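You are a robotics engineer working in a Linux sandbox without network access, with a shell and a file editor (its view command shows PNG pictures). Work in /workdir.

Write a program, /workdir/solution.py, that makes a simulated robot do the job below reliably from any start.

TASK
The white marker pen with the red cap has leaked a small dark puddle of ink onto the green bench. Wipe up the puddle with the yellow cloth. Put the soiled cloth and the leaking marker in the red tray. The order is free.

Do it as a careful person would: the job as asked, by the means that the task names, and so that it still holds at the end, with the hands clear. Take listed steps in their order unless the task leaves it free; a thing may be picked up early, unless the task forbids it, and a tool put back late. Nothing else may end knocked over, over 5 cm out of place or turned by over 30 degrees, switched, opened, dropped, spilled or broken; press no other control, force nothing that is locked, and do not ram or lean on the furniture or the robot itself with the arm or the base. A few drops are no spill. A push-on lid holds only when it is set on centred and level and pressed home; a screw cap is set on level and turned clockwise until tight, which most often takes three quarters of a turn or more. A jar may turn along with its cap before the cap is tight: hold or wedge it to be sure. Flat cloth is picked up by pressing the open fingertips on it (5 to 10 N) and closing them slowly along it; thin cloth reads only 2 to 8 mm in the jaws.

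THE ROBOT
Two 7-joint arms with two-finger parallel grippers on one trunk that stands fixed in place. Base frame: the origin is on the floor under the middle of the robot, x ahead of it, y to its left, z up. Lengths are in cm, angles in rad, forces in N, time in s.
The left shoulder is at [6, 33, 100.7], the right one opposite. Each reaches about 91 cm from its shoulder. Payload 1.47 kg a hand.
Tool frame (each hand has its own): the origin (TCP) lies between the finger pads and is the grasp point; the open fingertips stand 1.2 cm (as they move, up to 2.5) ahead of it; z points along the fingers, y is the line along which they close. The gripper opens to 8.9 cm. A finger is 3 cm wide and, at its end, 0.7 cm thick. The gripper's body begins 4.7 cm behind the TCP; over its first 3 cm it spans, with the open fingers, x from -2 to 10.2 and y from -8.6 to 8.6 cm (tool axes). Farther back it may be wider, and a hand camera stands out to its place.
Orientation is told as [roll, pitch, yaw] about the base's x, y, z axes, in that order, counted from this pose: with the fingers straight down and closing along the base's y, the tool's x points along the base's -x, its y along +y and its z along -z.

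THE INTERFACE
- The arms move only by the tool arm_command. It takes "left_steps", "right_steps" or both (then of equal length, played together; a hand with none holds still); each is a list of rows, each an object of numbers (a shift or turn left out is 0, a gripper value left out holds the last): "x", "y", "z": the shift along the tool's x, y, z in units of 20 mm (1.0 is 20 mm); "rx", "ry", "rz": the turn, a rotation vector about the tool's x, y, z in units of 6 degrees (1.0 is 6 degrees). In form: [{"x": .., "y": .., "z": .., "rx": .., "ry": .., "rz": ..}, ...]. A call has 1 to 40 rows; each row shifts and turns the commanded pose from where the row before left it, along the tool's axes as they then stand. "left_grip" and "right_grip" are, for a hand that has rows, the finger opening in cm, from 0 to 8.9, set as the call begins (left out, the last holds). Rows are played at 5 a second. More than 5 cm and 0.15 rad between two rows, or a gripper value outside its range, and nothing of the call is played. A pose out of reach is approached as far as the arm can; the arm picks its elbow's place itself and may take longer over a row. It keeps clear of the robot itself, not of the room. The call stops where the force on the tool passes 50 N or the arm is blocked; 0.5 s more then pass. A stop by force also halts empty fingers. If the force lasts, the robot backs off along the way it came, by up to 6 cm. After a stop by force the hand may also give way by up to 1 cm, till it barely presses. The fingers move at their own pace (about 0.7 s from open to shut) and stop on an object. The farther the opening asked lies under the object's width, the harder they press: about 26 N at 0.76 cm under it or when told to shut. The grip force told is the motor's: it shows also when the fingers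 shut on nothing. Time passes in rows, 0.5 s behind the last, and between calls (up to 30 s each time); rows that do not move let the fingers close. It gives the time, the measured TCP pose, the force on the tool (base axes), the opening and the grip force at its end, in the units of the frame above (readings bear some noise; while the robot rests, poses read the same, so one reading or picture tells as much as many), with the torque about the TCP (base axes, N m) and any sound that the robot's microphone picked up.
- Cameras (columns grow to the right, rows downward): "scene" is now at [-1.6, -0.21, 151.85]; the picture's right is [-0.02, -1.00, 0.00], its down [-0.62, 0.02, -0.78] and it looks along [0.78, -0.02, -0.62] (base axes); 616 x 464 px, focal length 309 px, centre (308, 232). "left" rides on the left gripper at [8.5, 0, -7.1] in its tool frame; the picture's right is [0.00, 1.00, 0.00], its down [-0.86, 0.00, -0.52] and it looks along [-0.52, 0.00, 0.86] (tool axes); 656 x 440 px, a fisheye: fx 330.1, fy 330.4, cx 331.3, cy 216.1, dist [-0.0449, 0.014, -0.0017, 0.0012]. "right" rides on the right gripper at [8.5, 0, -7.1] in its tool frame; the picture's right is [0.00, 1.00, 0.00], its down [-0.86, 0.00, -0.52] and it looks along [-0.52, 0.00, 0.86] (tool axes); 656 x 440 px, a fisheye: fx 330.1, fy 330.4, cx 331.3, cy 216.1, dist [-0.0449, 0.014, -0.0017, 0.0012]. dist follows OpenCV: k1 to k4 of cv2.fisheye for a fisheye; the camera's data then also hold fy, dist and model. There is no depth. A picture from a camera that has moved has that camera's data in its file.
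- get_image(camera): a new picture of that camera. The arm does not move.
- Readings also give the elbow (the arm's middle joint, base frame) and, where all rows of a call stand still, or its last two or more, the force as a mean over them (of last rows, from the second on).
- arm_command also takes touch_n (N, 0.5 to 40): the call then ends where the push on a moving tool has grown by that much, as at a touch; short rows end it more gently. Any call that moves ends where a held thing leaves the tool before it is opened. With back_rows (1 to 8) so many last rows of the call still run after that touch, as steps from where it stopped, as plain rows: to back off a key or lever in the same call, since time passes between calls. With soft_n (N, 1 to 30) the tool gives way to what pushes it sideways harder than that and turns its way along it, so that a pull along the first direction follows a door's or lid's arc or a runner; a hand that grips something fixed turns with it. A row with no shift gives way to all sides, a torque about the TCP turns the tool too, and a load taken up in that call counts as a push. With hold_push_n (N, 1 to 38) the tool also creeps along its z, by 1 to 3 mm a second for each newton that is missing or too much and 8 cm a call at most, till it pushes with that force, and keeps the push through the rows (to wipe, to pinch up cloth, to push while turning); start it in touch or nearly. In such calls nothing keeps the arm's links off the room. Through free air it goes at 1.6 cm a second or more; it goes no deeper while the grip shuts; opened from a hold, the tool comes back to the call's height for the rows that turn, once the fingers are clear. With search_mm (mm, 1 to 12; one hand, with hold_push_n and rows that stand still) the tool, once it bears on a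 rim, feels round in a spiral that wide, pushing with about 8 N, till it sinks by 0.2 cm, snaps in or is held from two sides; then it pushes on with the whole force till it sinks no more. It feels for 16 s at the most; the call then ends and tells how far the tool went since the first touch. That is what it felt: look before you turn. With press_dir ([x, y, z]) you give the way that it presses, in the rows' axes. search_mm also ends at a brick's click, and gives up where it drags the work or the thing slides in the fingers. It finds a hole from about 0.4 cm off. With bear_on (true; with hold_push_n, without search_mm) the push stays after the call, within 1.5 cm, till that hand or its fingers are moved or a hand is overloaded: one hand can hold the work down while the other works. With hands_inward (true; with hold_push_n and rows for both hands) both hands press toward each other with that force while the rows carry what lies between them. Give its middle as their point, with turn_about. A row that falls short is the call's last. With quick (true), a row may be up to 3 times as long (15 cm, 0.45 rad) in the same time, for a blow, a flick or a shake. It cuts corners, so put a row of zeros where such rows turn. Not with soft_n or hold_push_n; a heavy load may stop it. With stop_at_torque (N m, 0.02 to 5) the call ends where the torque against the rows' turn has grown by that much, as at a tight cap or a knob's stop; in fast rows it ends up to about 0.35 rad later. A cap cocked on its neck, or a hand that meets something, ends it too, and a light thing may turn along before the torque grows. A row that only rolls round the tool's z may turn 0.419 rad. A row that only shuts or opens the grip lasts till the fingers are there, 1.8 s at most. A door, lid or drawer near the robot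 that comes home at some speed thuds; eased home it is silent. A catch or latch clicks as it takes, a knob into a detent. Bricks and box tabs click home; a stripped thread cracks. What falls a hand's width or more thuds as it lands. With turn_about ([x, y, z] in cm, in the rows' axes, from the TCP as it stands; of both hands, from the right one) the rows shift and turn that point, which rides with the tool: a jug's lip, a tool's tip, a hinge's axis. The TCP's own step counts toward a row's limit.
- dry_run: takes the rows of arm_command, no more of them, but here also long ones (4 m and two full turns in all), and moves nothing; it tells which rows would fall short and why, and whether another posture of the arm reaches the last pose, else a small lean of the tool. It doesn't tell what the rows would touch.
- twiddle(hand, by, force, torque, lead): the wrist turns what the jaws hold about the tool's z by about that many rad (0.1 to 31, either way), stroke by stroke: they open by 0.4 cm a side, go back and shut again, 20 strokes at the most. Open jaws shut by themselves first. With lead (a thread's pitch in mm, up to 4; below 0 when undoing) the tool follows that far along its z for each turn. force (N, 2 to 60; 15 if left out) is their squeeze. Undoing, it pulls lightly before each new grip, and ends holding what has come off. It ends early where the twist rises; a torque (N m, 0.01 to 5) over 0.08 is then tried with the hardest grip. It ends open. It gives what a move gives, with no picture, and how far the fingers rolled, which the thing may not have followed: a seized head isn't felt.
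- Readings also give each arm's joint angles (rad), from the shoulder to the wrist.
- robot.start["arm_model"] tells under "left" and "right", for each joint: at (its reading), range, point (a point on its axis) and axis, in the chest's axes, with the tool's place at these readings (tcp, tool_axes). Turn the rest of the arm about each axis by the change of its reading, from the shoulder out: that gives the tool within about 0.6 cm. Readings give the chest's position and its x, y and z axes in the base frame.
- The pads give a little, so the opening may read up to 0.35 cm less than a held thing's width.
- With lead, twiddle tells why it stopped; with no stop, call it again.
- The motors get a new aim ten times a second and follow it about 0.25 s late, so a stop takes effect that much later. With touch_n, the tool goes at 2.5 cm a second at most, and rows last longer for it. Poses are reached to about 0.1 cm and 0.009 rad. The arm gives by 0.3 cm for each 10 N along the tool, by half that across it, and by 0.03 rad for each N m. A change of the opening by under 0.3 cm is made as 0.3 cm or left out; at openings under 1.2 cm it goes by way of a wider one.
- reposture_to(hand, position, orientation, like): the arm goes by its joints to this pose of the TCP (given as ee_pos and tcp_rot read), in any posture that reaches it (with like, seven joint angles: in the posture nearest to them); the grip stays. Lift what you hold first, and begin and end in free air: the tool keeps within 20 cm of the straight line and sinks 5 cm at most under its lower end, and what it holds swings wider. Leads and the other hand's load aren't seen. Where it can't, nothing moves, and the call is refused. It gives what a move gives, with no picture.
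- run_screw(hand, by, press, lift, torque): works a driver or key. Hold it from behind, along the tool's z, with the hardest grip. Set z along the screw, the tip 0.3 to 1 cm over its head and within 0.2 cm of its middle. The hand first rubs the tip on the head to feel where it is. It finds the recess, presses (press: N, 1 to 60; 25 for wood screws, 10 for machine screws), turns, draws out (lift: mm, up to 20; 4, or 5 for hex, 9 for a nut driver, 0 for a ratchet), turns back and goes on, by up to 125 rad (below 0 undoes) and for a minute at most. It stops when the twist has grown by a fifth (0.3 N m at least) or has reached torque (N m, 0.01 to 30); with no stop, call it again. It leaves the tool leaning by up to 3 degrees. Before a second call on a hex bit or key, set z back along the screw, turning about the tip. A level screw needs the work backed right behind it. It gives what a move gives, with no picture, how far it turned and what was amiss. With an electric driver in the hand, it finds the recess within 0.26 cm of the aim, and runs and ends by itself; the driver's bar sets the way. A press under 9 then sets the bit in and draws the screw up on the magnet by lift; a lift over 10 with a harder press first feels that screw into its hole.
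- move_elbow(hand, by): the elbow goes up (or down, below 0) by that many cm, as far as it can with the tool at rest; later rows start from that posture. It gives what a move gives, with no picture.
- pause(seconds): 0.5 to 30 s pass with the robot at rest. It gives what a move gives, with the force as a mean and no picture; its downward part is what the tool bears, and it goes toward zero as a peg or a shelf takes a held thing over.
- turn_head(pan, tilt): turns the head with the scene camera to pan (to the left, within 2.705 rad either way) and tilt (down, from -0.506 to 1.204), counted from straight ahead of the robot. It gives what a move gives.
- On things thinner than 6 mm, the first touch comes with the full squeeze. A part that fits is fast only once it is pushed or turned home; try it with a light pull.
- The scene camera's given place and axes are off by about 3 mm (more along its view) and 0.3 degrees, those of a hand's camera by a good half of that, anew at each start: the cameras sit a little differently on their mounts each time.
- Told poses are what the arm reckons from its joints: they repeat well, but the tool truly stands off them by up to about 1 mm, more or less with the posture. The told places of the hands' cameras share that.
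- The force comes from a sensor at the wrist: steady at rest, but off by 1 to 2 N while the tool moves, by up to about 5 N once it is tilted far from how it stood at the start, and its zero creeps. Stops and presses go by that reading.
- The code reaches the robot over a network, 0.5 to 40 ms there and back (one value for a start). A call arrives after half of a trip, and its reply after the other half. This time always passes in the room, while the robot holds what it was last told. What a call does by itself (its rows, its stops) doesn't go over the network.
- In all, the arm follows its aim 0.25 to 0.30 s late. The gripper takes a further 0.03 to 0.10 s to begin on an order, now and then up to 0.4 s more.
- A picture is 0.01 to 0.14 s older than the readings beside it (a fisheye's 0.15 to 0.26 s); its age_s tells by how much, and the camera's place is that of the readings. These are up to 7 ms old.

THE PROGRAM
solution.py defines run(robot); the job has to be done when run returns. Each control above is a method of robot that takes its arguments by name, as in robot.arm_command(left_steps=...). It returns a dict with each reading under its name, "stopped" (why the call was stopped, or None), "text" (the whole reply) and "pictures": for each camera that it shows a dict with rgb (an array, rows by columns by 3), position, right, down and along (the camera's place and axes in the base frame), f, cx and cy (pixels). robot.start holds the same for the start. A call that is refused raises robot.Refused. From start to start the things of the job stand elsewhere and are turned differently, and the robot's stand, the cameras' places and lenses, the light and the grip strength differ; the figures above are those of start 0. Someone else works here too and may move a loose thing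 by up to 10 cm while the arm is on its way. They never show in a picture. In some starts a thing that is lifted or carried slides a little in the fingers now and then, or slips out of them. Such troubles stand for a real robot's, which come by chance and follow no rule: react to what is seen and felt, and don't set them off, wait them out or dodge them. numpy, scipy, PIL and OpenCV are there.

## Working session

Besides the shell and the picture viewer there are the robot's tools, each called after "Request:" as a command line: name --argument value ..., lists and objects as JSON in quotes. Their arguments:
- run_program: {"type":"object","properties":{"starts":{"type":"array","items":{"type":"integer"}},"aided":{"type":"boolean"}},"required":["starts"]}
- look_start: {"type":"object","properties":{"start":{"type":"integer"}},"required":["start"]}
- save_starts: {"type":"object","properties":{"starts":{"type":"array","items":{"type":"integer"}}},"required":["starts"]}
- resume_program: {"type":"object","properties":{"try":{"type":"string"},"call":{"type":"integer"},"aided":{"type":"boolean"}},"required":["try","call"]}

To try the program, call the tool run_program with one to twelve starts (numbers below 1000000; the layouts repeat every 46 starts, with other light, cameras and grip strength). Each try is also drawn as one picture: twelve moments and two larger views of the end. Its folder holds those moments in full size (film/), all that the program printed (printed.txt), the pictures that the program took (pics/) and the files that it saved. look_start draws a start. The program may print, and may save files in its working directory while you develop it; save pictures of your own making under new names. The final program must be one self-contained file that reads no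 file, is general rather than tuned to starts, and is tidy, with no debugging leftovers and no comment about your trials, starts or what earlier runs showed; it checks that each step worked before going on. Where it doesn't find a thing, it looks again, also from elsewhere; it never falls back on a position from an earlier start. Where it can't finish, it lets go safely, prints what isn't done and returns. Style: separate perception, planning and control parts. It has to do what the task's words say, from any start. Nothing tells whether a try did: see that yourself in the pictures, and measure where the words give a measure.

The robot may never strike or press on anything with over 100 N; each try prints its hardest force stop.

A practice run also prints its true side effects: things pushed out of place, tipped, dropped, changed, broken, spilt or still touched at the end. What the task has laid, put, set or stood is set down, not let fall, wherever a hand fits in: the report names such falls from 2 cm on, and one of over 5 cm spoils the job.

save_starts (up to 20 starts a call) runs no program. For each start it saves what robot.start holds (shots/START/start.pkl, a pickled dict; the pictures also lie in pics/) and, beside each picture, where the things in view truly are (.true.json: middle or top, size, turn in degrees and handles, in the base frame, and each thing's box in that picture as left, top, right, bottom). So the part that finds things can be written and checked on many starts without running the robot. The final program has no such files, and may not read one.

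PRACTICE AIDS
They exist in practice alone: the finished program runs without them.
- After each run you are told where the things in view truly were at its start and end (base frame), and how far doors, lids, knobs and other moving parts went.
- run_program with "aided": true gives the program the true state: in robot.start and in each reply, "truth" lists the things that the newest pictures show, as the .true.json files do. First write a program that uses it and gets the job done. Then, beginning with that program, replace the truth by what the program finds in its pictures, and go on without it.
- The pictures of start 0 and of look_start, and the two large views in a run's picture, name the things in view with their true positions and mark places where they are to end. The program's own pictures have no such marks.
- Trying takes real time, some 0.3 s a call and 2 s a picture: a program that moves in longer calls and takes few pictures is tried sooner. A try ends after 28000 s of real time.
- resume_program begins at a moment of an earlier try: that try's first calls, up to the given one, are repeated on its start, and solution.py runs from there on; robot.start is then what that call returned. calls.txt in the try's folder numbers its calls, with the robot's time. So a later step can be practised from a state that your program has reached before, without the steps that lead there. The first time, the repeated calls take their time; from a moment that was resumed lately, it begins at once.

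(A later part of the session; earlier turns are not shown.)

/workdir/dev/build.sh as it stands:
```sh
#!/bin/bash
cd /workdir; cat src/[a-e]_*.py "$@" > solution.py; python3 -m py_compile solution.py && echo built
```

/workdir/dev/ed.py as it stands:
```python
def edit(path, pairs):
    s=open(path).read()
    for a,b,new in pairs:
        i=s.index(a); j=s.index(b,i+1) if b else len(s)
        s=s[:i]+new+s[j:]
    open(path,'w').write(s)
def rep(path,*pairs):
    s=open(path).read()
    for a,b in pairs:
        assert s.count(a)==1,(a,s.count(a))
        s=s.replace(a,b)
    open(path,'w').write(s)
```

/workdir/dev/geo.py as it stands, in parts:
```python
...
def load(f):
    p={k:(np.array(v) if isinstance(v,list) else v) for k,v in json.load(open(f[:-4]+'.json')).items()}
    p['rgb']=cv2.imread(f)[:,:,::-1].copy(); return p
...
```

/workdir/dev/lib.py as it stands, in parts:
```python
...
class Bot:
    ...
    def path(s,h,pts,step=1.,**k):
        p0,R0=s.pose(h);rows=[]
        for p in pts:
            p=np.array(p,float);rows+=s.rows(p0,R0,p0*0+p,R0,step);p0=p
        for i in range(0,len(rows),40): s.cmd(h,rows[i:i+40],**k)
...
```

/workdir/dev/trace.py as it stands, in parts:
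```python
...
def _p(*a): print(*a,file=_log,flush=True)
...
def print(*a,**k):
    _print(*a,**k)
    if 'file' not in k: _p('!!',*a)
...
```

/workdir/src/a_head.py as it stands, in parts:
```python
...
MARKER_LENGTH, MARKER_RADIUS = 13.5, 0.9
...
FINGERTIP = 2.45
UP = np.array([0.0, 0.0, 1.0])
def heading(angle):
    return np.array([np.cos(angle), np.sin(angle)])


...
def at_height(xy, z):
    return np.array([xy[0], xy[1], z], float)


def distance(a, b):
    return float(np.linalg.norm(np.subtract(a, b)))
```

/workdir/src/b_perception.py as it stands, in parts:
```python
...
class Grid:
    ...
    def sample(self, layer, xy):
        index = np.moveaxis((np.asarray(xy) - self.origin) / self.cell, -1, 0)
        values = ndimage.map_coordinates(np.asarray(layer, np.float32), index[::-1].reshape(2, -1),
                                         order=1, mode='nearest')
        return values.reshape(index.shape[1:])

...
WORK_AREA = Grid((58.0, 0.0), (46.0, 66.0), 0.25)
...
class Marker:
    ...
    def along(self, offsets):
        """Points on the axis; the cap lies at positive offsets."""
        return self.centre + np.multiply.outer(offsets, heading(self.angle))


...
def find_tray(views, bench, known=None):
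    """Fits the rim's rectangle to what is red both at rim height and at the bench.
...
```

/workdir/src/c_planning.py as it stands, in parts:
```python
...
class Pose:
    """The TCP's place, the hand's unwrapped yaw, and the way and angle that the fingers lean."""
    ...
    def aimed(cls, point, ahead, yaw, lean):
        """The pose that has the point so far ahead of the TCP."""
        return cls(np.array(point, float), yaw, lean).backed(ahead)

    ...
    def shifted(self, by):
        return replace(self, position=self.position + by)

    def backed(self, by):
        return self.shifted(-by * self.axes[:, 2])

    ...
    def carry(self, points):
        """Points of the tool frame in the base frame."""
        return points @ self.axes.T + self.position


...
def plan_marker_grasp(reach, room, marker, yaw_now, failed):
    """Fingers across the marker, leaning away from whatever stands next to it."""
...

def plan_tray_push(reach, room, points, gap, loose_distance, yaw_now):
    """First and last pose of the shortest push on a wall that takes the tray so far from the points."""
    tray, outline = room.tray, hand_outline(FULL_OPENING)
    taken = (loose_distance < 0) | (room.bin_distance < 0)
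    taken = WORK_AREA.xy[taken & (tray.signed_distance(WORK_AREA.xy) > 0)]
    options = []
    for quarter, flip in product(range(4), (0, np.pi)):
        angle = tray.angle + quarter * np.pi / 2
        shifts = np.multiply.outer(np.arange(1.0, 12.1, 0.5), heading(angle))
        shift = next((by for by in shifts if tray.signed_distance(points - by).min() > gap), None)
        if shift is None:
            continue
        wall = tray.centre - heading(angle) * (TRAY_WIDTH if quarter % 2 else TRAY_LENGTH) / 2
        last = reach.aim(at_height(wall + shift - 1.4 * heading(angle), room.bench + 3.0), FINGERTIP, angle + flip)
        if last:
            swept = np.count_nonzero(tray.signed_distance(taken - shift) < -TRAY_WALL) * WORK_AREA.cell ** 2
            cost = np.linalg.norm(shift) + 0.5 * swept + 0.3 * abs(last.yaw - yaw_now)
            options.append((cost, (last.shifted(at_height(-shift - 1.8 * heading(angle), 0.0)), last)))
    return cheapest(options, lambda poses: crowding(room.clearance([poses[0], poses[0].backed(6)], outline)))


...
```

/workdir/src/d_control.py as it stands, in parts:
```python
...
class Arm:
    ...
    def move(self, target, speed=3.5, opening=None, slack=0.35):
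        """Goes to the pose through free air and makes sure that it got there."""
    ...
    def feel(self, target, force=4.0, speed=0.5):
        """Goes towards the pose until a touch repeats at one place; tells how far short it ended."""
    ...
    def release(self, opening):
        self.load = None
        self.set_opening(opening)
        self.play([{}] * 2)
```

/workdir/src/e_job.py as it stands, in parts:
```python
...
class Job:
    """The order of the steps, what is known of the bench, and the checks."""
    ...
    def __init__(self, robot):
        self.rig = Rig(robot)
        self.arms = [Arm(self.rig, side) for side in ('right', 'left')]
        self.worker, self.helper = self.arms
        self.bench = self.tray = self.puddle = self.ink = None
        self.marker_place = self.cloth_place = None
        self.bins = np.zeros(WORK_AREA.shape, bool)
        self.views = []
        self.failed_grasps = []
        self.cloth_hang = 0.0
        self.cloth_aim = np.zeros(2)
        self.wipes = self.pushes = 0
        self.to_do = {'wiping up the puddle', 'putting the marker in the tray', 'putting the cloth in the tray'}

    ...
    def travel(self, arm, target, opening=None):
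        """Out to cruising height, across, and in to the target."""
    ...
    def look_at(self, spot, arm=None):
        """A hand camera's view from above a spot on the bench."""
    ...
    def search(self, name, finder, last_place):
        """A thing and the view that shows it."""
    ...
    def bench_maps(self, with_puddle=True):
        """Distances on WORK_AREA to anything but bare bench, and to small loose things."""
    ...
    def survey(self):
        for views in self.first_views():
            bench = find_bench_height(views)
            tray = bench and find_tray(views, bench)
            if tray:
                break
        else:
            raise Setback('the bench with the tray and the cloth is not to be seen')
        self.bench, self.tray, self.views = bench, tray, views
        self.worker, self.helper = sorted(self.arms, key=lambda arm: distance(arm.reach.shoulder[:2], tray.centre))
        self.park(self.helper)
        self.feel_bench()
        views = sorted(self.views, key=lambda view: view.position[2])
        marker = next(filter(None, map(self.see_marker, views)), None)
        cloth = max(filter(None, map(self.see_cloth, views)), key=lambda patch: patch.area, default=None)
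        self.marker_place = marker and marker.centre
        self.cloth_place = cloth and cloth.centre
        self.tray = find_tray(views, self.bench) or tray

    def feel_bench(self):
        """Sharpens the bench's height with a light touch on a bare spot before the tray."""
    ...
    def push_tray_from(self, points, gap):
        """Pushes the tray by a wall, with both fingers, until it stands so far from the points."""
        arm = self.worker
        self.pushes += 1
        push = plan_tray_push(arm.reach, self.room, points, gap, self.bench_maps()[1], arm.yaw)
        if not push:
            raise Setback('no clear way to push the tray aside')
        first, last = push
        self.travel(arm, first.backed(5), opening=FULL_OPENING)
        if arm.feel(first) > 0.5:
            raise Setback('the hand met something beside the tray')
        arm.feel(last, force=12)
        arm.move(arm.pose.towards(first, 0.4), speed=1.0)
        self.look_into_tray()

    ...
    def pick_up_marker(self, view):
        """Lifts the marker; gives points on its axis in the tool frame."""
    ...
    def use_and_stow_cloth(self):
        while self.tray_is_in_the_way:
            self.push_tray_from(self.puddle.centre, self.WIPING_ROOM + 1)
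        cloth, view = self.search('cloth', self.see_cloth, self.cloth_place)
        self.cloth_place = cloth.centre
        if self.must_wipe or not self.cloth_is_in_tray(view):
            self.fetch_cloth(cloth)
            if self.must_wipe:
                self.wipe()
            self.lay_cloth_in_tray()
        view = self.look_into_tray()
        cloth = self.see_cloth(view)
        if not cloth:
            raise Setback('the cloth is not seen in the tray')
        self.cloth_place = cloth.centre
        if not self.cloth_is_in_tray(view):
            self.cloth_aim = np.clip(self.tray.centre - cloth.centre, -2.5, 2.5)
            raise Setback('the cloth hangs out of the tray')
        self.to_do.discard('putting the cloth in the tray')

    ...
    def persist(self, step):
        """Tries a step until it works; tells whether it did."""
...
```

```bash
cd /workdir && cat > /tmp/e2.py <<'E'
import sys; sys.path.insert(0,'dev')
from ed import *
rep('src/c_planning.py',
('''def plan_tray_push(reach, room, points, gap, loose_distance, yaw_now):
    """First and last pose of the shortest push on a wall that takes the tray so far from the points."""''',
'''def plan_tray_push(reach, room, points, gap, home, loose_distance, yaw_now):
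    """First and last pose of a push on a wall, short or homewards, that takes the tray so far from the points."""'''),
("""            cost = np.linalg.norm(shift) + 0.5 * swept + 0.3 * abs(last.yaw - yaw_now)
""","""            out_of_place = min(np.linalg.norm(shift), distance(tray.centre + shift, home))
            cost = out_of_place + 0.3 * np.linalg.norm(shift) + 0.3 * swept + 0.2 * abs(last.yaw - yaw_now)
"""))
rep('src/e_job.py',
("self.marker_place = self.cloth_place = None","self.marker_place = self.cloth_place = self.tray_home = None"),
("        self.tray = find_tray(views, self.bench) or tray\n","        self.tray = find_tray(views, self.bench) or tray\n        self.tray_home = self.tray.centre\n"),
("points, gap, self.bench_maps()[1], arm.yaw)","points, gap, self.tray_home, self.bench_maps()[1], arm.yaw)"),
("self.WIPING_ROOM + 1)","self.WIPING_ROOM + 0.6)"))
E
python3 /tmp/e2.py
cat > dev/hook_marker.py <<'E'


# ---- dev hook: first put the marker hard by a wall
import os,re as _re
_stow=Job.stow_marker
CASES=[('bin',3.0,0),('bin',1.8,0),('bin',0.5,0),('tray',1.5,0),('tray',-0.3,0),('bin',1.2,35),('front',0.0,90),('bin',2.3,0)]
def _truth(self):
    l=self.rig.robot.get_image(camera='right')
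    _p('TRUTH',[(t['name'],t.get('middle')) for t in l.get('truth',[]) if 'marker' in t['name'] or 'tray' in t['name']] if isinstance(l.get('truth'),list) else str(l.get('truth'))[:300])
def _hooked(self):
    if not getattr(self,'_did',False):
        self._did=True
        arm=self.worker
        k=CASE_OF(self)
        wall,gap,deg=CASES[k]
        _p('HOOK',CASES[k])
        marker,view=self.search('marker',self.see_marker,self.marker_place); self.marker_place=marker.centre
        held=self.pick_up_marker(view)
        room=self.room
        def place(g):
            if wall=='bin': c=self.tray.centre+(-6,-14); d=np.array([0,-1.]); f=lambda p:WORK_AREA.sample(room.bin_distance,p)
            elif wall=='tray': c=self.tray.centre+(-4,-17); d=np.array([0,1.]); f=self.tray.signed_distance
            else: c=self.tray.centre+(-20,-5); d=np.array([1.,0]); f=self.tray.signed_distance
            m=Marker(c,np.radians(deg))
            while f(m.along(np.linspace(-6.7,6.7,5))).min()>g: m=Marker(m.centre+0.05*d,m.angle)
            return m,d
        g0=max(gap,3.6 if wall=='bin' else 2.6)
        m,d=place(g0)
        pose=plan_marker_grasp(arm.reach,room,m,arm.yaw,[])
        ax=(held[-1]-held[0])/MARKER_LENGTH
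        mid=pose.carry(held).mean(0)[:2]
        pose=pose.shifted(at_height(((m.centre-mid)@heading(m.angle))*heading(m.angle),0.15))
        self.travel(arm,pose.backed(5)); arm.feel(pose); arm.release(3.0); arm.move(arm.pose.backed(6),slack=1)
        if g0>gap:
            n=heading(m.angle+np.pi/2); n*=np.sign(n@d)
            lean=n*np.radians(38)
            yaw=arm.yaw
            first=Pose.aimed(at_height(m.centre-3.2*n,self.bench+0.55),FINGERTIP,yaw,lean)
            arm.move(arm.pose.backed(5),opening=0.0,slack=1)
            arm.move(first.shifted(5*UP),slack=1); arm.feel(first)
            arm.feel(first.shifted(at_height((3.2-1.6)*n+(g0-gap)*d,0)),speed=0.15,force=3)
            arm.move(arm.pose.backed(5),slack=1)
        self.marker_place=m.centre
        self.look_at(m.centre); _truth(self)
        _p('HOOK END')
    return _stow(self)
_hooked.__name__='stow_marker'
Job.stow_marker=_hooked
def _run(self):
    if self.persist(self.survey): self.persist(self.stow_marker)
Job.run=_run
E
python3 - <<'E'
import pickle
for s in range(34):
    d=pickle.load(open(f'/workdir/shots/{s}/start.pkl','rb')); print(s,d['right_ee_pos'],end='; ')
E
ls shots/0 shots/0/pics; head -c 600 shots/0/pics/000_right.true.json
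```

```text
0 [35.32, -16.91, 112.35]; 1 [39.68, -23.85, 106.0]; 2 [36.44, -14.32, 109.31]; 3 [39.41, -24.2, 110.39]; 4 [42.04, -26.57, 112.23]; 5 [37.45, -27.2, 110.2]; 6 [37.82, -26.67, 111.61]; 7 [38.27, -25.92, 112.15]; 8 [39.15, -24.68, 105.05]; 9 [37.1, -27.68, 113.22]; 10 [39.43, -24.25, 106.59]; 11 [40.81, -21.72, 104.16]; 12 [36.06, -28.96, 108.92]; 13 [35.11, -17.4, 113.18]; 14 [39.93, -23.34, 103.77]; 15 [37.88, -26.6, 109.83]; 16 [43.99, -21.92, 110.19]; 17 [40.36, -22.66, 105.15]; 18 [41.4, -20.68, 106.67]; 19 [39.37, -24.3, 106.89]; 20 [33.99, -19.39, 112.02]; 21 [42.33, -26.05, 112.73]; 22 [37.22, -27.5, 112.26]; 23 [34.35, -18.81, 113.51]; 24 [46.9, -31.25, 103.46]; 25 [41.04, -21.41, 108.22]; 26 [42.53, -27.43, 106.12]; 27 [42.61, -18.03, 103.25]; 28 [37.72, -26.76, 107.41]; 29 [38.81, -25.18, 105.05]; 30 [33.43, -20.39, 112.47]; 31 [44.59, -29.2, 104.39]; 32 [42.82, -17.53, 103.37]; 33 [40.36, -22.66, 108.65]; shots/0:
pics
start.pkl

shots/0/pics:
000_left.json
000_left.png
000_left.true.json
000_right.json
000_right.png
000_right.true.json
000_scene.json
000_scene.png
000_scene.true.json
{"time_s": 0.0, "things": [{"name": "cleaning cloth", "centre": [61.8, 19.8, 76.1], "corners": [[71.3, 12.0, 76.1], [69.4, 29.6, 76.1], [51.7, 27.8, 76.1], [53.7, 10.2, 76.1]], "top_z": 76.2, "own_corners": [[51.7, 27.8, 76.1], [53.7, 10.2, 76.1], [71.3, 12.0, 76.1], [69.4, 29.6, 76.1]], "lies_open": 1.0, "box": [477, 209, 567, 295]}, {"name": "reject tray", "centre": [75.0, -17.0, 78.7], "size": [22.0, 19.0, 5.5], "yaw": 0.0, "tilt": 0, "foot_top_z": [76.0, 81.5], "box": [272, 275, 387, 364]}, {"name": "marker pen", "centre": [68.7, -30.8, 76.9], "size": [13.5, 2.0, 1.8], "yaw": -173.0, "tilt
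```

```bash
cd /workdir && python3 - <<'E'
import pickle
pos={s:pickle.load(open(f'/workdir/shots/{s}/start.pkl','rb'))['right_ee_pos'] for s in range(34)}
open('dev/which.py','w').write(f'''

_POS={pos!r}
def START_OF(self):
    p=self.rig.robot.start['right_ee_pos']
    return min(_POS,key=lambda s:distance(_POS[s],p))
''')
s=open('dev/hook_marker.py').read().replace("k=CASE_OF(self)","k=START_OF(self)%8").replace("t.get('middle')","t.get('centre'),t.get('yaw')")
open('dev/hook_marker.py','w').write(s)
E
dev/build.sh dev/trace.py dev/which.py dev/hook_marker.py
```

```text
built
```

Request:
run_program --starts '[8,9,10,11,12,13,22,15]' --aided true

```text
start 8: the program ran to its end; ended at 151 s after 92 calls; force stops 0; side effects: none; picture: runs/014_start8/film.png
truly, at the start (base frame, cm): cleaning cloth middle [66.8, 19.8, 76.1], its own corners [[56.7, 27.8, 76.1], [58.7, 10.2, 76.1], [76.3, 12.0, 76.1], [74.4, 29.6, 76.1]], 100% lying open; reject tray middle [80.0, -17.0, 78.7], turned 0.0 degrees; marker pen middle [64.2, -25.6, 76.9], turned 94.0 degrees; lamp bracket middle [65.4, -49.9, 89.6], turned 83.0 degrees; lamp bracket middle [67.2, -45.6, 84.6], turned 112.0 degrees; lamp bracket middle [68.2, -48.1, 90.0], turned 85.0 degrees; lamp bracket middle [65.6, -46.2, 83.1], turned -26.0 degrees; lamp bracket middle [65.5, -48.9, 84.1], turned -45.0 degrees; lamp bracket middle [69.6, -45.7, 87.4], turned -99.0 degrees; lamp bracket middle [66.5, -53.4, 86.0], turned -24.0 degrees; lamp bracket middle [65.4, -53.8, 85.3], turned -117.0 degrees; lamp bracket middle [70.8, -46.9, 84.1], turned 6.0 degrees; lamp bracket middle [68.3, -46.5, 79.9], turned 26.0 degrees; lamp bracket middle [67.1, -48.1, 77.8], turned -88.0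 degrees; lamp bracket middle [72.5, -44.6, 81.4], turned 176.0 degrees
truly, at the end (base frame, cm):

start 9: the program ran to its end; ended at 78 s after 47 calls; force stops 0; side effects: none; picture: runs/014_start9/film.png
truly, at the start (base frame, cm): cleaning cloth middle [56.8, 19.8, 76.1], its own corners [[46.7, 27.8, 76.1], [48.7, 10.2, 76.1], [66.3, 12.0, 76.1], [64.4, 29.6, 76.1]], 100% lying open; reject tray middle [70.0, -17.0, 78.7], turned 0.0 degrees; marker pen middle [52.0, -32.0, 76.9], turned -20.0 degrees; lamp bracket middle [58.2, -48.1, 90.0], turned 85.0 degrees; lamp bracket middle [55.4, -49.9, 89.6], turned 83.0 degrees; lamp bracket middle [57.2, -45.6, 84.6], turned 112.0 degrees; lamp bracket middle [59.6, -45.7, 87.4], turned -99.0 degrees; lamp bracket middle [55.5, -48.9, 84.1], turned -45.0 degrees; lamp bracket middle [55.6, -46.2, 83.1], turned -26.0 degrees; lamp bracket middle [60.8, -46.9, 84.1], turned 6.0 degrees; lamp bracket middle [56.5, -53.4, 86.0], turned -24.0 degrees; thumb screw middle [59.8, 0.5, 76.8], turned -10.0 degrees; lamp bracket middle [55.4, -53.8, 85.3], turned -117.0 degrees; lamp bracket middle [67.6, -43.4, 87.5], turned -123.0 degrees; thumb screw middle [62.2, 4.2, 76.8], turned 170.0 degrees; lamp bracket middle [58.3, -46.5, 79.9], turned 26.0 degrees
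truly, at the end (base frame, cm): cleaning cloth middle [56.8, 19.8, 76.1], its own corners [[46.7, 27.8, 76.1], [48.7, 10.2, 76.1], [66.3, 12.0, 76.1], [64.4, 29.6, 76.1]], 100% lying open; reject tray middle [70.0, -17.0, 78.7], turned 0.0 degrees; marker pen middle [64.7, -38.9, 77.0], turned -180.0 degrees; lamp bracket middle [58.2, -48.1, 90.0], turned 85.0 degrees; lamp bracket middle [68.9, -45.8, 88.7], turned -76.0 degrees; lamp bracket middle [59.6, -45.7, 87.4], turned -99.0 degrees; lamp bracket middle [67.6, -43.4, 87.5], turned -123.0 degrees; lamp bracket middle [57.2, -45.6, 84.6], turned 112.0 degrees; lamp bracket middle [68.8, -49.6, 86.5], turned -162.0 degrees; lamp bracket middle [60.8, -46.9, 84.1], turned 6.0 degrees; lamp bracket middle [66.2, -48.8, 86.2], turned -70.0 degrees; lamp bracket middle [67.8, -45.8, 84.3], turned -1.0 degrees; lamp bracket middle [69.7, -49.2, 84.7], turned 172.0 degrees; lamp bracket middle [64.3, -47.5, 84.7], turned -33.0 degrees; lamp bracket middle [55.4, -49.9, 89.6], turned 83.0 degrees; lamp bracket middle [62.5, -44.6, 81.4], turned 176.0 degrees
stow_marker: no clear grasp on the marker
stow_marker: no clear grasp on the marker
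stow_marker: no clear grasp on the marker
stow_marker: no clear grasp on the marker
stow_marker: no clear grasp on the marker
stow_marker: no clear grasp on the marker
stow_marker: no clear grasp on the marker
stow_marker: no clear grasp on the marker

start 10: the program ran to its end; ended at 145 s after 93 calls; force stops 0; side effects: none; picture: runs/014_start10/film.png
truly, at the start (base frame, cm): cleaning cloth middle [66.8, 19.8, 76.1], its own corners [[56.7, 27.8, 76.1], [58.7, 10.2, 76.1], [76.3, 12.0, 76.1], [74.4, 29.6, 76.1]], 100% lying open; reject tray middle [80.0, -17.0, 78.7], turned 0.0 degrees; marker pen middle [59.1, -22.6, 76.9], turned 103.0 degrees; lamp bracket middle [65.4, -49.9, 89.6], turned 83.0 degrees; lamp bracket middle [67.2, -45.6, 84.6], turned 112.0 degrees; lamp bracket middle [68.2, -48.1, 90.0], turned 85.0 degrees; lamp bracket middle [65.6, -46.2, 83.1], turned -26.0 degrees; lamp bracket middle [65.5, -48.9, 84.1], turned -45.0 degrees; lamp bracket middle [69.6, -45.7, 87.4], turned -99.0 degrees; lamp bracket middle [66.5, -53.4, 86.0], turned -24.0 degrees; thumb screw middle [69.8, 0.5, 76.8], turned -10.0 degrees; lamp bracket middle [70.8, -46.9, 84.1], turned 6.0 degrees; lamp bracket middle [65.4, -53.8, 85.3], turned -117.0 degrees
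truly, at the end (base frame, cm):

start 11: the program ran to its end; ended at 154 s after 101 calls; force stops 0; side effects: none; picture: runs/014_start11/film.png
truly, at the start (base frame, cm): cleaning cloth middle [66.8, 14.8, 76.1], its own corners [[56.7, 22.8, 76.1], [58.7, 5.2, 76.1], [76.3, 7.0, 76.1], [74.4, 24.6, 76.1]], 100% lying open; reject tray middle [80.0, -22.0, 78.7], turned 0.0 degrees; marker pen middle [61.6, -29.0, 76.9], turned 128.0 degrees; lamp bracket middle [67.2, -50.6, 84.6], turned 112.0 degrees; thumb screw middle [69.8, -4.5, 76.8], turned -10.0 degrees; lamp bracket middle [65.4, -54.9, 89.6], turned 83.0 degrees; lamp bracket middle [65.6, -51.2, 83.1], turned -26.0 degrees; lamp bracket middle [68.2, -53.1, 90.0], turned 85.0 degrees; lamp bracket middle [69.6, -50.7, 87.4], turned -99.0 degrees
truly, at the end (base frame, cm): cleaning cloth middle [66.8, 14.8, 76.1], its own corners [[56.7, 22.8, 76.1], [58.7, 5.2, 76.1], [76.3, 7.0, 76.1], [74.4, 24.6, 76.1]], 100% lying open; reject tray middle [72.6, -22.9, 78.7], turned 0.0 degrees; marker pen middle [76.8, -34.0, 76.9], turned 0.0 degrees; lamp bracket middle [77.6, -48.4, 87.5], turned -123.0 degrees; lamp bracket middle [69.6, -50.7, 87.4], turned -99.0 degrees; lamp bracket middle [78.9, -50.8, 88.7], turned -76.0 degrees; lamp bracket middle [67.2, -50.6, 84.6], turned 112.0 degrees; lamp bracket middle [68.2, -53.1, 90.0], turned 85.0 degrees; lamp bracket middle [72.5, -49.6, 81.4], turned 176.0 degrees; lamp bracket middle [77.8, -50.8, 84.3], turned -1.0 degrees; lamp bracket middle [70.8, -51.9, 84.1], turned 6.0 degrees; lamp bracket middle [65.6, -51.2, 83.1], turned -26.0 degrees; lamp bracket middle [85.6, -47.1, 80.8], turned 18.0 degrees; lamp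 bracket middle [79.7, -54.2, 84.7], turned 172.0 degrees; lamp bracket middle [74.3, -52.5, 84.7], turned -33.0 degrees; lamp bracket middle [76.2, -53.8, 86.2], turned -70.0 degrees
stow_marker: the right hand did not get to its place
stow_marker: the hand met something on its way to the marker
stow_marker: the hand met something on its way to the marker
stow_marker: the hand met something on its way to the marker
stow_marker: the hand met something on its way to the marker
stow_marker: the hand met something on its way to the marker
stow_marker: the hand met something on its way to the marker
stow_marker: the hand met something on its way to the marker

start 12: the program ran to its end; ended at 115 s after 69 calls; force stops 0; side effects: bracket was pushed out of place; bracket was pushed out of place; bracket was pushed out of place; bracket was pushed out of place; bracket was pushed out of place; picture: runs/014_start12/film.png
truly, at the start (base frame, cm): cleaning cloth middle [66.8, 14.8, 76.1], its own corners [[56.7, 22.8, 76.1], [58.7, 5.2, 76.1], [76.3, 7.0, 76.1], [74.4, 24.6, 76.1]], 100% lying open; reject tray middle [80.0, -22.0, 78.7], turned 0.0 degrees; marker pen middle [57.5, -29.7, 76.9], turned -102.0 degrees; lamp bracket middle [65.4, -54.9, 89.6], turned 83.0 degrees; lamp bracket middle [67.2, -50.6, 84.6], turned 112.0 degrees; lamp bracket middle [68.2, -53.1, 90.0], turned 85.0 degrees
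truly, at the end (base frame, cm): 
stow_marker: the right hand did not get to its place

start 13: the program ran to its end; ended at 68 s after 43 calls; force stops 0; side effects: none; picture: runs/014_start13/film.png
truly, at the start (base frame, cm): 
truly, at the end (base frame, cm): 
stow_marker: the right hand missed the marker

start 22: the program ran to its end; ended at 306 s after 191 calls; force stops 0; side effects: reject tray was pushed out of place; picture: runs/014_start22/film.png
truly, at the start (base frame, cm): 
truly, at the end (base frame, cm): cleaning cloth middle [61.8, 19.8, 76.1], its own corners [[51.7, 27.8, 76.1], [53.7, 10.2, 76.1], [71.3, 12.0, 76.1], [69.4, 29.6, 76.1]], 100% lying open; reject tray middle [54.4, -7.6, 78.7], turned 74.0 degrees; marker pen middle [55.8, -19.2, 77.0], turned 166.0 degrees; lamp bracket middle [59.8, -58.1, 83.0], turned -75.0 degrees; lamp bracket middle [60.4, -49.9, 89.6], turned 83.0 degrees; lamp bracket middle [59.7, -67.8, 84.7], turned 125.0 degrees; lamp bracket middle [59.9, -59.7, 83.7], turned -106.0 degrees; lamp bracket middle [58.1, -70.1, 83.9], turned -28.0 degrees; white lamp wire middle [53.3, -72.9, 79.2]; black lamp wire middle [53.7, -72.8, 79.3]; lamp bracket middle [60.4, -53.8, 85.3], turned -117.0 degrees; lamp bracket middle [60.4, -58.9, 86.5], turned 152.0 degrees; L-102 lamp plug middle [53.3, -64.9, 76.4], turned -15.0 degrees; lamp bracket middle [60.5, -48.9, 84.1], turned -45.0 degrees; lamp bracket middle [63.1, -62.4, 89.3], turned -144.0 degrees; lamp bracket middle [66.1, -62.7, 89.9], turned -68.0 degrees
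truly, parts that move: belt speed dial turns from -45 (shut) to 45 (open) degrees: 0 at the start, 0 to 0 on the way, 0 at the end; belt stop button slides from 0 (shut) to 4 (open) mm: -0 at the start, -0 to -0 on the way, -0 at the end; belt start button slides from 0 (shut) to 4 (open) mm: -0 at the start, -0 to -0 on the way, -0 at the end
stow_marker: the hand met something on its way to the marker
stow_marker: no clear way to lay the marker in the tray
stow_marker: the marker is nowhere to be seen
stow_marker: the marker is nowhere to be seen
stow_marker: the marker is nowhere to be seen
stow_marker: the marker is nowhere to be seen
stow_marker: the marker is nowhere to be seen
stow_marker: the marker is nowhere to be seen

start 15: the program ran to its end; ended at 331 s after 220 calls; force stops 0; side effects: none; picture: runs/014_start15/film.png
truly, at the start (base frame, cm): 
truly, at the end (base frame, cm): 
stow_marker: the marker is no longer where it was
stow_marker: the marker is no longer where it was
stow_marker: the marker is no longer where it was
stow_marker: the marker is no longer where it was
stow_marker: the marker slipped out of the right hand
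```

```bash
cd /workdir && cat > dev/short.py <<'E'
import sys,re,glob
d=glob.glob('runs/'+sys.argv[1]+'*')[0]
t0=float(sys.argv[2]) if len(sys.argv)>2 else 0; t1=float(sys.argv[3]) if len(sys.argv)>3 else 1e9
t=0; last=''
for l in open(d+'/trace.txt'):
    m=re.match(r'([\d.]+) [lr] (\S+) \d* ?(\[.*?\]) (\[.*?\]) F (\[.*?\]) gap (\S+) j \[.*?\](.*)',l)
    if m: t=float(m.group(1))
    if not t0<=t<=t1: continue
    if m:
        rest=m.group(7).strip(); rest='TOUCH' if 'force on the tool' in rest else rest[:60]
        f=lambda s,n:','.join('%.*f'%(n,x) for x in eval(s))
        print(t,'/'.join(m.group(2).split('/')[-2:]),f(m.group(3),1),'|',f(m.group(4),2),'|F',f(m.group(5),0),'g',m.group(6),rest)
    elif l!=last and 'find_tray None' not in l: print(re.sub(r' +',' ',l.rstrip())[:150])
    last=l
E
python3 dev/short.py 014_start8 40 135
```

```text
43.8 travel/move 71.2,-27.7,97.1 | 0.47,0.00,-3.14 |F 0,0,0 g 1.67 
45.7 travel/move 74.7,-34.1,83.9 | 0.47,-0.00,3.14 |F -0,0,0 g 1.67 
48.3 _hooked/feel 74.7,-36.4,79.3 | 0.47,-0.00,3.14 |F 0,0,0 g 1.67 
49.5 release/set_opening 74.7,-36.3,79.4 | 0.47,-0.00,3.14 |F 0,0,0 g 2.94 
50.4 _hooked/release 74.7,-36.3,79.4 | 0.47,-0.00,3.14 |F 0,0,0 g 2.94 
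51.4 _hooked/move 74.7,-33.6,84.7 | 0.47,-0.00,3.14 |F 0,0,-0 g 2.94 
52.9 _hooked/move 74.7,-31.4,89.2 | 0.47,-0.00,3.14 |F 1,0,0 g 0.0 
54.1 _hooked/move 74.1,-32.9,83.7 | 0.66,0.00,3.14 |F 0,0,0 g 0.0 
55.9 _hooked/feel 74.1,-32.9,81.6 | 0.66,0.00,3.14 |F -0,0,1 g 0.0 TOUCH
56.9 _hooked/feel 74.1,-32.8,81.6 | 0.66,0.00,3.14 |F 0,-0,0 g 0.0 TOUCH
62.5 _hooked/feel 74.2,-35.2,78.6 | 0.67,0.01,-3.14 |F 0,0,0 g 0.0 
63.5 _hooked/move 74.1,-32.0,82.5 | 0.67,0.01,-3.14 |F 0,0,-0 g 0.0 
65.4 travel/move 68.6,-21.4,97.2 | 0.67,0.01,-3.14 |F 0,0,1 g 0.0 
67.3 travel/move 72.2,-37.5,100.0 | 0.01,0.08,3.14 |F 1,0,0 g 8.87 
TRUTH [('reject tray', [80.0, -16.9, 78.7], -1.0), ('marker pen', [74.7, -38.0, 76.8], 0.0)]
HOOK END
 > find_marker [ 74.77 -37.63] 0.0
 > find_tray [ 80.11 -17.09] 0.0
 > find_marker [ 74.77 -37.63] 0.0
 > find_tray [ 80.11 -17.09] 0.0
 > plan_marker_grasp [ 71.23 -35.97 79.56] yaw -177 lean [ 11. -33.]
71.0 travel/move 67.5,-24.5,97.2 | 0.58,0.15,-3.04 |F 0,0,1 g 2.94 
72.2 travel/move 69.0,-29.1,90.3 | 0.58,0.14,-3.04 |F 0,0,1 g 2.94 
 > find_marker [ 74.99 -37.78] -0.1
74.0 straddle_marker/move 69.8,-31.9,86.0 | 0.58,0.14,-3.05 |F 0,-0,0 g 2.94 
77.4 straddle_marker/feel 71.1,-35.5,80.4 | 0.58,0.14,-3.04 |F 0,-0,1 g 2.94 
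79.7 straddle_marker/feel 71.3,-36.2,79.4 | 0.58,0.14,-3.04 |F 0,-0,1 g 2.94 TOUCH
80.8 straddle_marker/feel 71.2,-36.2,79.4 | 0.58,0.14,-3.05 |F -0,-0,1 g 2.94 TOUCH
 > plan_drawing_out [-6.92820323 4. 0. ]
82.6 draw_marker_out/set_opening 71.2,-36.2,79.4 | 0.58,0.14,-3.05 |F 0,0,0 g 2.17 
83.9 draw_marker_out/feel 71.2,-36.2,79.2 | 0.58,0.14,-3.05 |F 0,-0,1 g 2.11 TOUCH
85.1 draw_marker_out/feel 71.2,-36.2,79.2 | 0.58,0.14,-3.05 |F 0,-1,2 g 2.11 TOUCH
89.1 draw_marker_out/feel 64.3,-32.3,79.3 | 0.58,0.14,-3.04 |F 0,0,0 g 2.17 
90.4 draw_marker_out/move 64.2,-32.3,79.7 | 0.58,0.14,-3.04 |F 0,0,0 g 2.94 
91.2 draw_marker_out/move 64.4,-32.3,79.7 | 0.58,0.14,-3.05 |F 0,0,0 g 2.94 
93.2 travel/move 60.6,-21.1,97.0 | 0.58,0.14,-3.05 |F -0,-0,0 g 2.94 
95.5 travel/move 68.0,-33.8,100.2 | -0.00,0.01,-3.09 |F -0,0,0 g 8.83 
 > find_marker [ 74.5 -36.71] 1.4
 > find_tray [ 80.11 -17.09] 0.0
 > plan_marker_grasp [ 74.48 -35.72 79.24] yaw -179 lean [ 1. -24.]
98.6 travel/move 71.8,-28.1,97.2 | 0.42,-0.01,-3.12 |F 0,0,1 g 3.01 
99.7 travel/move 74.3,-30.5,91.1 | 0.41,-0.00,-3.12 |F 0,0,0 g 3.01 
 > find_marker [ 74.4 -36.84] 1.4
101.3 straddle_marker/move 74.4,-32.5,86.5 | 0.42,0.00,-3.12 |F 0,0,1 g 3.01 
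104.8 straddle_marker/feel 74.5,-35.4,80.1 | 0.42,0.00,-3.12 |F 1,0,0 g 3.01 
106.8 straddle_marker/feel 74.5,-35.9,79.1 | 0.42,0.00,-3.12 |F 0,0,1 g 3.01 TOUCH
107.9 straddle_marker/feel 74.5,-35.9,79.1 | 0.42,0.00,-3.12 |F 0,0,1 g 3.01 TOUCH
 > plan_drawing_out [-1.73205081 1. 0. ]
109.5 draw_marker_out/set_opening 74.5,-35.9,79.1 | 0.42,0.00,-3.12 |F 0,0,0 g 2.2 
110.6 draw_marker_out/feel 74.5,-35.9,79.0 | 0.42,0.00,-3.12 |F 0,0,1 g 2.2 TOUCH
111.9 draw_marker_out/feel 74.5,-35.9,79.0 | 0.42,0.00,-3.12 |F 0,0,1 g 2.2 TOUCH
113.5 draw_marker_out/feel 72.7,-34.8,79.1 | 0.42,0.00,-3.12 |F 0,0,0 g 2.2 
114.2 draw_marker_out/move 72.7,-34.8,79.5 | 0.42,0.00,-3.12 |F 0,0,0 g 3.01 
115.0 draw_marker_out/move 72.7,-34.8,79.6 | 0.42,0.00,-3.12 |F 0,1,0 g 3.01 
117.0 travel/move 72.0,-27.1,97.1 | 0.42,0.00,-3.12 |F 0,-0,1 g 3.01 
118.7 travel/move 71.7,-35.7,100.0 | 0.00,0.04,-3.11 |F 0,0,0 g 8.87 
 > find_marker [ 74.04 -35.7 ] 1.1
 > find_tray [ 80.11 -17.09] 0.0
 > plan_marker_grasp [ 74.02 -34.86 79.18] yaw -179 lean [ 0. -21.]
121.1 travel/move 71.9,-28.1,97.1 | 0.36,0.00,-3.13 |F 0,0,0 g 3.04 
122.1 travel/move 74.0,-30.2,91.3 | 0.37,-0.00,-3.13 |F 0,1,0 g 3.04 
 > find_marker [ 73.92 -35.89] 1.0
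 > find_tray [ 80.11 -17.09] 0.0
123.7 straddle_marker/move 73.9,-32.2,86.6 | 0.37,-0.00,-3.12 |F 0,1,1 g 3.04 
127.9 straddle_marker/feel 74.0,-34.7,80.1 | 0.36,-0.00,-3.13 |F 0,0,1 g 3.04 
130.1 straddle_marker/feel 74.0,-35.0,79.1 | 0.37,0.00,-3.13 |F 0,-1,2 g 3.04 TOUCH
131.2 straddle_marker/feel 74.0,-35.0,79.1 | 0.37,0.00,-3.12 |F 0,-0,1 g 3.04 TOUCH
132.4 pick_up_marker/set_opening 74.0,-35.0,79.2 | 0.37,0.00,-3.13 |F 0,-0,2 g 1.67 
 > find_marker_shift -0.75
134.0 pick_up_marker/move 74.0,-32.8,84.7 | 0.37,0.00,-3.12 |F 1,0,-0 g 1.67 
 > plan_marker_placing [ 76.79 -16.2 79.8 ] yaw -90 lean [ 8. -0.]
 > plan_low_route [array([ 74. , -32.4, 85.7]), array([ 75.9, -16.2, 85.8])]
134.8 lay_marker_in_tray/move 73.9,-32.5,85.7 | 0.37,0.00,-3.12 |F 1,0,-0 g 1.67 
```

```bash
cd /workdir && python3 dev/short.py 014_start12 38 100
```

```text
38.1 pick_up_marker/move 57.7,-29.9,84.5 | 0.00,0.00,-1.77 |F -0,0,-0 g 1.68 
 > plan_marker_grasp [ 70.35 -35.73 79.67] yaw -188 lean [31. 27.]
40.0 travel/move 57.8,-29.9,97.0 | 0.00,0.00,-1.77 |F -0,0,-0 g 1.63 
44.3 travel/move 64.2,-45.7,97.0 | -0.59,0.45,2.87 |F 0,-1,-1 g 1.63 
46.0 travel/move 73.0,-37.9,83.5 | -0.59,0.45,2.86 |F 1,-0,-1 g 1.63 
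48.3 _hooked/feel 74.6,-36.4,81.0 | -0.59,0.45,2.86 |F -0,-1,0 g 1.68 TOUCH
49.4 _hooked/feel 74.6,-36.4,81.0 | -0.59,0.45,2.86 |F 0,-1,-0 g 1.68 
50.5 _hooked/feel 74.7,-36.4,81.0 | -0.59,0.45,2.86 |F 1,-1,0 g 1.68 TOUCH
51.6 _hooked/feel 74.7,-36.4,81.0 | -0.59,0.45,2.86 |F 1,-1,-0 g 1.68 
52.8 release/set_opening 74.7,-36.4,81.0 | -0.59,0.45,2.85 |F 0,-1,-0 g 2.95 
53.7 _hooked/release 74.7,-36.4,81.0 | -0.59,0.45,2.85 |F 0,-1,-0 g 2.95 
55.5 _hooked/move 71.7,-38.9,85.5 | -0.59,0.45,2.85 |F 0,-1,-0 g 2.95 
56.5 _hooked/move 69.2,-41.0,89.2 | -0.59,0.45,2.85 |F 0,-1,-0 g 0.0 
58.9 _hooked/move 75.7,-39.0,83.8 | -0.65,-0.07,3.02 |F 0,0,1 g 0.0 right hand out of reach, approached as far as the arm can: r
60.4 _hooked/move 75.7,-39.1,83.8 | -0.65,-0.06,3.02 |F 0,1,1 g 0.0 right hand out of reach, approached as far as the arm can: r
61.5 _hooked/feel 75.7,-39.1,83.6 | -0.65,-0.06,3.02 |F 1,0,2 g 0.0 TOUCH
62.4 _hooked/feel 75.7,-39.1,83.6 | -0.64,-0.07,3.01 |F 1,0,1 g 0.0 TOUCH
63.7 _hooked/feel 75.7,-39.0,83.6 | -0.64,-0.07,3.01 |F 1,0,2 g 0.0 TOUCH
64.8 _hooked/feel 75.7,-39.0,83.6 | -0.64,-0.07,3.01 |F 1,0,2 g 0.0 TOUCH
65.8 _hooked/move 75.4,-39.4,84.2 | -0.64,-0.07,3.02 |F 2,2,1 g 0.0 right hand out of reach, approached as far as the arm can: r
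66.7 _hooked/move 75.3,-40.1,85.0 | -0.64,-0.07,3.02 |F 2,2,2 g 0.0 right hand out of reach, approached as far as the arm can: r
!! stow_marker: the right hand did not get to its place
69.4 _run/free_hands 67.6,-47.6,97.0 | -0.65,-0.06,3.01 |F 1,0,1 g 3.0 
71.1 unwind/move 58.7,-53.4,108.8 | -0.65,-0.06,3.01 |F 1,-0,1 g 3.0 
74.4 r reposture_to [50.02, -24.96, 108.69] [0.001, 0.0, -0.316] [0.321, -0.106, -0.133, 1.815, -0.012, 1.431, -2.634] None
75.7 travel/move 57.8,-29.9,100.1 | 0.00,0.00,-0.32 |F -0,0,0 g 8.88 
 > find_marker [ 77.98 -35.72] 163.9
 > find_tray [ 80.17 -22.11] 0.0
78.9 travel/move 75.1,-35.5,100.0 | 0.03,-0.12,-0.33 |F -1,0,-0 g 8.88 
 > find_marker [ 77.22 -35.42] 164.1
 > find_tray [ 80.17 -22.11] 0.0
 > plan_marker_grasp [ 77.14 -35.71 78.8 ] yaw -196 lean [2. 9.]
84.8 travel/move 73.7,-37.7,97.7 | -0.08,0.10,-2.76 |F -0,-0,1 g 2.95 
87.3 travel/move 73.3,-38.4,96.9 | -0.16,0.01,2.87 |F 0,0,1 g 2.95 
88.3 travel/move 76.6,-37.7,91.7 | -0.16,0.00,2.86 |F 0,1,1 g 2.95 
 > find_marker [ 76.91 -35.02] 164.2
 > find_tray [ 80.17 -22.11] 0.0
90.0 straddle_marker/move 76.9,-36.5,86.7 | -0.15,-0.01,2.86 |F -0,0,1 g 2.95 
93.3 straddle_marker/feel 77.2,-35.6,79.7 | -0.16,0.00,2.86 |F 0,-0,0 g 2.95 
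95.3 straddle_marker/feel 77.2,-35.5,78.8 | -0.16,0.00,2.86 |F -0,-0,1 g 2.95 TOUCH
96.4 straddle_marker/feel 77.2,-35.5,78.8 | -0.16,0.00,2.86 |F -1,0,1 g 2.95 TOUCH
97.5 pick_up_marker/set_opening 77.2,-35.4,78.8 | -0.16,0.00,2.86 |F -0,0,0 g 1.68 
 > find_marker_shift 0.25
99.1 pick_up_marker/move 76.9,-36.4,84.7 | -0.16,0.00,2.86 |F -0,0,0 g 1.68 
 > plan_marker_placing [ 83.91 -22.75 79.57] yaw -270 lean [24. -0.]
 > plan_low_route [array([ 76.3, -36.9, 87.9]), array([ 80.3, -22.7, 87.7])]
```

```bash
cd /workdir && python3 dev/short.py 014_start22 55 135
```

```text
55.4 _hooked/move 56.6,-22.1,83.6 | 0.66,0.00,-1.57 |F -0,-0,0 g 0.0 
58.2 _hooked/feel 56.6,-22.1,78.6 | 0.67,-0.00,-1.57 |F -0,-0,0 g 0.0 
64.4 _hooked/feel 60.8,-22.1,78.7 | 0.66,0.00,-1.56 |F -0,0,1 g 0.0 
65.4 _hooked/move 57.7,-22.1,82.5 | 0.66,0.00,-1.57 |F -0,0,-0 g 0.0 
67.2 travel/move 46.4,-22.1,97.0 | 0.66,0.00,-1.57 |F 0,0,0 g 0.0 
69.8 travel/move 61.3,-22.1,100.1 | 0.00,0.00,-1.57 |F 0,0,0 g 8.88 
TRUTH [('reject tray', [75.0, -17.0, 78.7], 0.0), ('marker pen', [63.5, -21.6, 76.9], 90.0)]
HOOK END
 > find_marker [ 63.07 -21.99] 93.2
 > find_tray [ 75.15 -17.1 ] -2.0
 > find_marker [ 63.07 -21.99] 93.2
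 > find_tray [ 75.15 -17.1 ] -2.0
 > plan_marker_grasp [ 63.13 -22.99 78.49] yaw -87 lean [0. 0.]
73.6 travel/move 63.2,-22.9,97.1 | -0.00,0.00,-1.52 |F -0,0,0 g 2.96 
74.7 travel/move 63.1,-23.0,91.4 | -0.00,0.00,-1.52 |F -0,0,0 g 2.96 
 > find_marker [ 62.99 -22.27] 94.0
 > find_tray [ 75.15 -17.1 ] -2.0
76.3 straddle_marker/move 63.1,-23.1,86.5 | 0.00,-0.00,-1.52 |F -0,0,0 g 2.96 
78.3 straddle_marker/feel 63.0,-23.0,84.0 | 0.00,-0.00,-1.52 |F -0,-0,1 g 2.96 TOUCH
79.3 straddle_marker/feel 63.0,-23.0,84.0 | 0.01,-0.00,-1.51 |F -1,0,1 g 2.96 TOUCH
!! stow_marker: the hand met something on its way to the marker
81.7 _run/free_hands 63.0,-23.0,97.0 | 0.00,-0.00,-1.52 |F -1,0,-0 g 2.96 
83.0 travel/move 63.0,-22.3,100.1 | -0.01,0.00,-1.52 |F 0,0,0 g 8.88 
 > find_marker [ 63.04 -21.86] 92.4
 > find_tray [ 75.15 -17.1 ] -2.0
 > find_marker [ 63.04 -21.86] 92.4
 > find_tray [ 75.15 -17.1 ] -2.0
 > plan_marker_grasp [ 63.16 -22.52 78.84] yaw -87 lean [ -3. -10.]
86.0 travel/move 64.0,-19.3,97.1 | -0.05,-0.18,-1.52 |F 0,-0,0 g 2.96 
87.8 travel/move 63.7,-20.2,91.5 | -0.06,-0.18,-1.51 |F 0,-0,-0 g 2.96 
 > find_marker [ 63.1 -21.96] 91.0
 > find_tray [ 75.15 -17.1 ] -2.0
89.5 straddle_marker/move 63.6,-21.1,86.7 | -0.05,-0.17,-1.52 |F 0,0,0 g 2.96 
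92.0 straddle_marker/feel 63.5,-21.8,83.1 | -0.05,-0.17,-1.52 |F -0,0,-0 g 2.96 TOUCH
93.8 straddle_marker/feel 63.4,-22.1,81.1 | -0.05,-0.18,-1.52 |F 0,0,-0 g 2.96 TOUCH
95.0 straddle_marker/feel 63.2,-22.3,80.0 | -0.05,-0.17,-1.52 |F 1,0,1 g 3.0 
96.7 straddle_marker/feel 63.2,-22.4,79.2 | -0.05,-0.17,-1.52 |F -0,0,-0 g 2.96 TOUCH
98.0 straddle_marker/feel 63.2,-22.4,79.2 | -0.05,-0.18,-1.52 |F -0,-0,2 g 2.96 TOUCH
103.8 pick_up_marker/set_opening 63.2,-22.4,79.2 | -0.05,-0.18,-1.53 |F 0,-0,2 g 2.12 
 > find_marker_shift 0.0
105.4 pick_up_marker/move 63.5,-21.4,85.0 | -0.06,-0.18,-1.52 |F -0,-0,-1 g 2.08 
 > plan_marker_placing [ 70.8 -17.41 79.74] yaw -92 lean [ -4. -10.]
 > plan_low_route [array([ 63.5, -21.2, 85.8]), array([ 70.3, -16.6, 85.8])]
107.1 lay_marker_in_tray/move 63.5,-21.2,85.8 | -0.06,-0.18,-1.52 |F 0,0,-1 g 2.08 
108.7 lay_marker_in_tray/move 70.2,-16.7,85.8 | -0.07,-0.18,-1.58 |F 0,0,-1 g 2.08 
 > find_marker_shift -1.0
 > find_tray [ 86.73 -13.49] 80.0
 > plan_marker_placing None
!! stow_marker: no clear way to lay the marker in the tray
 > plan_free_spot [ 57. -19.5]
111.5 set_down/move 67.3,-15.8,96.9 | -0.07,-0.18,-1.59 |F 0,0,-2 g 2.08 
114.8 set_down/move 57.0,-19.5,97.1 | 0.00,-0.01,-0.24 |F -0,0,-2 g 2.08 
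122.7 set_down/feel 57.1,-19.4,80.1 | 0.00,-0.01,-0.24 |F -0,0,-0 g 2.08 TOUCH
123.6 set_down/feel 57.1,-19.4,80.0 | 0.00,-0.01,-0.24 |F -0,0,-0 g 2.08 TOUCH
124.8 release/set_opening 57.1,-19.4,80.0 | 0.00,-0.00,-0.24 |F 0,0,-0 g 3.96 
125.8 set_down/release 57.1,-19.4,80.0 | 0.00,-0.00,-0.24 |F 0,0,-0 g 3.96 
128.8 _run/free_hands 57.0,-19.4,97.1 | 0.00,-0.00,-0.24 |F -0,0,-0 g 3.96 
130.2 travel/move 57.1,-19.4,100.0 | 0.00,0.00,-0.24 |F -0,0,-0 g 8.88 
 > find_marker None
132.4 travel/move 70.7,-21.5,100.2 | -0.01,-0.00,-0.24 |F -0,0,-0 g 8.88 
 > find_marker None
```

```bash
cd /workdir && python3 dev/short.py 014_start11 62 105
```

```text
63.4 travel/move 62.0,-29.1,100.1 | 0.00,0.00,-0.32 |F 0,-0,-0 g 8.87 
 > find_marker [ 77.12 -33.69] -0.3
 > find_tray [ 72.74 -22.92] 0.0
66.1 travel/move 74.2,-33.6,100.2 | 0.03,-0.12,-0.33 |F 0,-0,0 g 8.87 
 > find_marker [ 77.01 -33.57] -0.7
 > find_tray [ 72.74 -22.92] 0.0
 > plan_marker_grasp [ 76.01 -33.56 78.62] yaw -181 lean [0. 0.]
72.8 travel/move 73.1,-33.5,97.4 | 0.00,0.01,-2.81 |F 0,0,0 g 2.99 
74.0 travel/move 73.0,-33.6,97.1 | -0.01,0.00,3.13 |F 0,0,0 g 2.99 
74.9 travel/move 76.0,-33.6,91.7 | 0.00,-0.00,3.13 |F 0,0,1 g 2.99 
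 > find_marker [ 76.57 -33.75] -1.1
 > find_tray [ 72.74 -22.92] 0.0
76.6 straddle_marker/move 76.0,-33.7,86.5 | 0.00,-0.00,3.12 |F 0,0,-0 g 2.99 
78.5 straddle_marker/feel 76.0,-33.7,84.1 | 0.00,-0.00,3.12 |F -0,0,1 g 2.99 TOUCH
79.5 straddle_marker/feel 76.0,-33.8,84.1 | -0.00,0.00,3.12 |F 0,0,1 g 2.99 TOUCH
!! stow_marker: the hand met something on its way to the marker
81.8 _run/free_hands 73.0,-33.8,97.1 | 0.00,0.00,3.12 |F 0,0,0 g 2.99 
83.1 travel/move 73.7,-33.7,100.0 | -0.00,0.12,3.13 |F 0,0,0 g 8.87 
 > find_marker [ 76.54 -33.69] -0.5
 > find_tray [ 72.74 -22.92] 0.0
 > find_marker [ 76.54 -33.69] -0.5
 > find_tray [ 72.74 -22.92] 0.0
 > plan_marker_grasp [ 74.54 -33.67 78.62] yaw -180 lean [0. 0.]
86.1 travel/move 72.6,-33.6,97.2 | 0.00,0.00,3.13 |F 0,0,0 g 2.96 
87.1 travel/move 74.6,-33.7,91.6 | 0.00,0.00,3.13 |F 0,0,0 g 2.96 
 > find_marker [ 76.54 -33.67] -1.0
 > find_tray [ 72.74 -22.92] 0.0
88.6 straddle_marker/move 74.5,-33.6,86.6 | -0.01,0.00,3.13 |F 0,0,0 g 2.96 
90.7 straddle_marker/feel 74.5,-33.6,84.1 | -0.01,0.00,3.13 |F -0,0,1 g 2.96 TOUCH
91.7 straddle_marker/feel 74.5,-33.6,84.1 | -0.01,0.00,3.13 |F -0,-0,1 g 2.96 TOUCH
!! stow_marker: the hand met something on its way to the marker
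94.1 _run/free_hands 73.0,-33.7,97.1 | -0.01,0.00,3.13 |F -0,0,0 g 2.96 
95.4 travel/move 73.7,-33.6,100.0 | 0.01,0.12,3.13 |F 0,-0,0 g 8.84 
 > find_marker [ 76.5 -33.68] -0.1
 > find_tray [ 72.74 -22.92] 0.0
 > find_marker [ 76.5 -33.68] -0.1
 > find_tray [ 72.74 -22.92] 0.0
 > plan_marker_grasp [ 72.5 -33.68 78.62] yaw -180 lean [0. 0.]
98.0 travel/move 72.5,-33.6,97.2 | -0.00,-0.00,3.14 |F 0,0,-0 g 3.03 
99.1 travel/move 72.5,-33.8,91.6 | -0.00,0.00,3.14 |F 0,-0,0 g 3.03 
 > find_marker [ 76.35 -33.83] -0.8
 > find_tray [ 72.74 -22.92] 0.0
100.7 straddle_marker/move 72.6,-33.8,86.6 | 0.01,0.00,3.14 |F -0,-0,1 g 3.03 
102.7 straddle_marker/feel 72.5,-33.8,84.1 | 0.01,0.00,3.14 |F -0,-0,1 g 3.03 TOUCH
103.7 straddle_marker/feel 72.5,-33.8,84.1 | 0.01,0.00,3.14 |F -0,-0,1 g 3.03 TOUCH
!! stow_marker: the hand met something on its way to the marker
```

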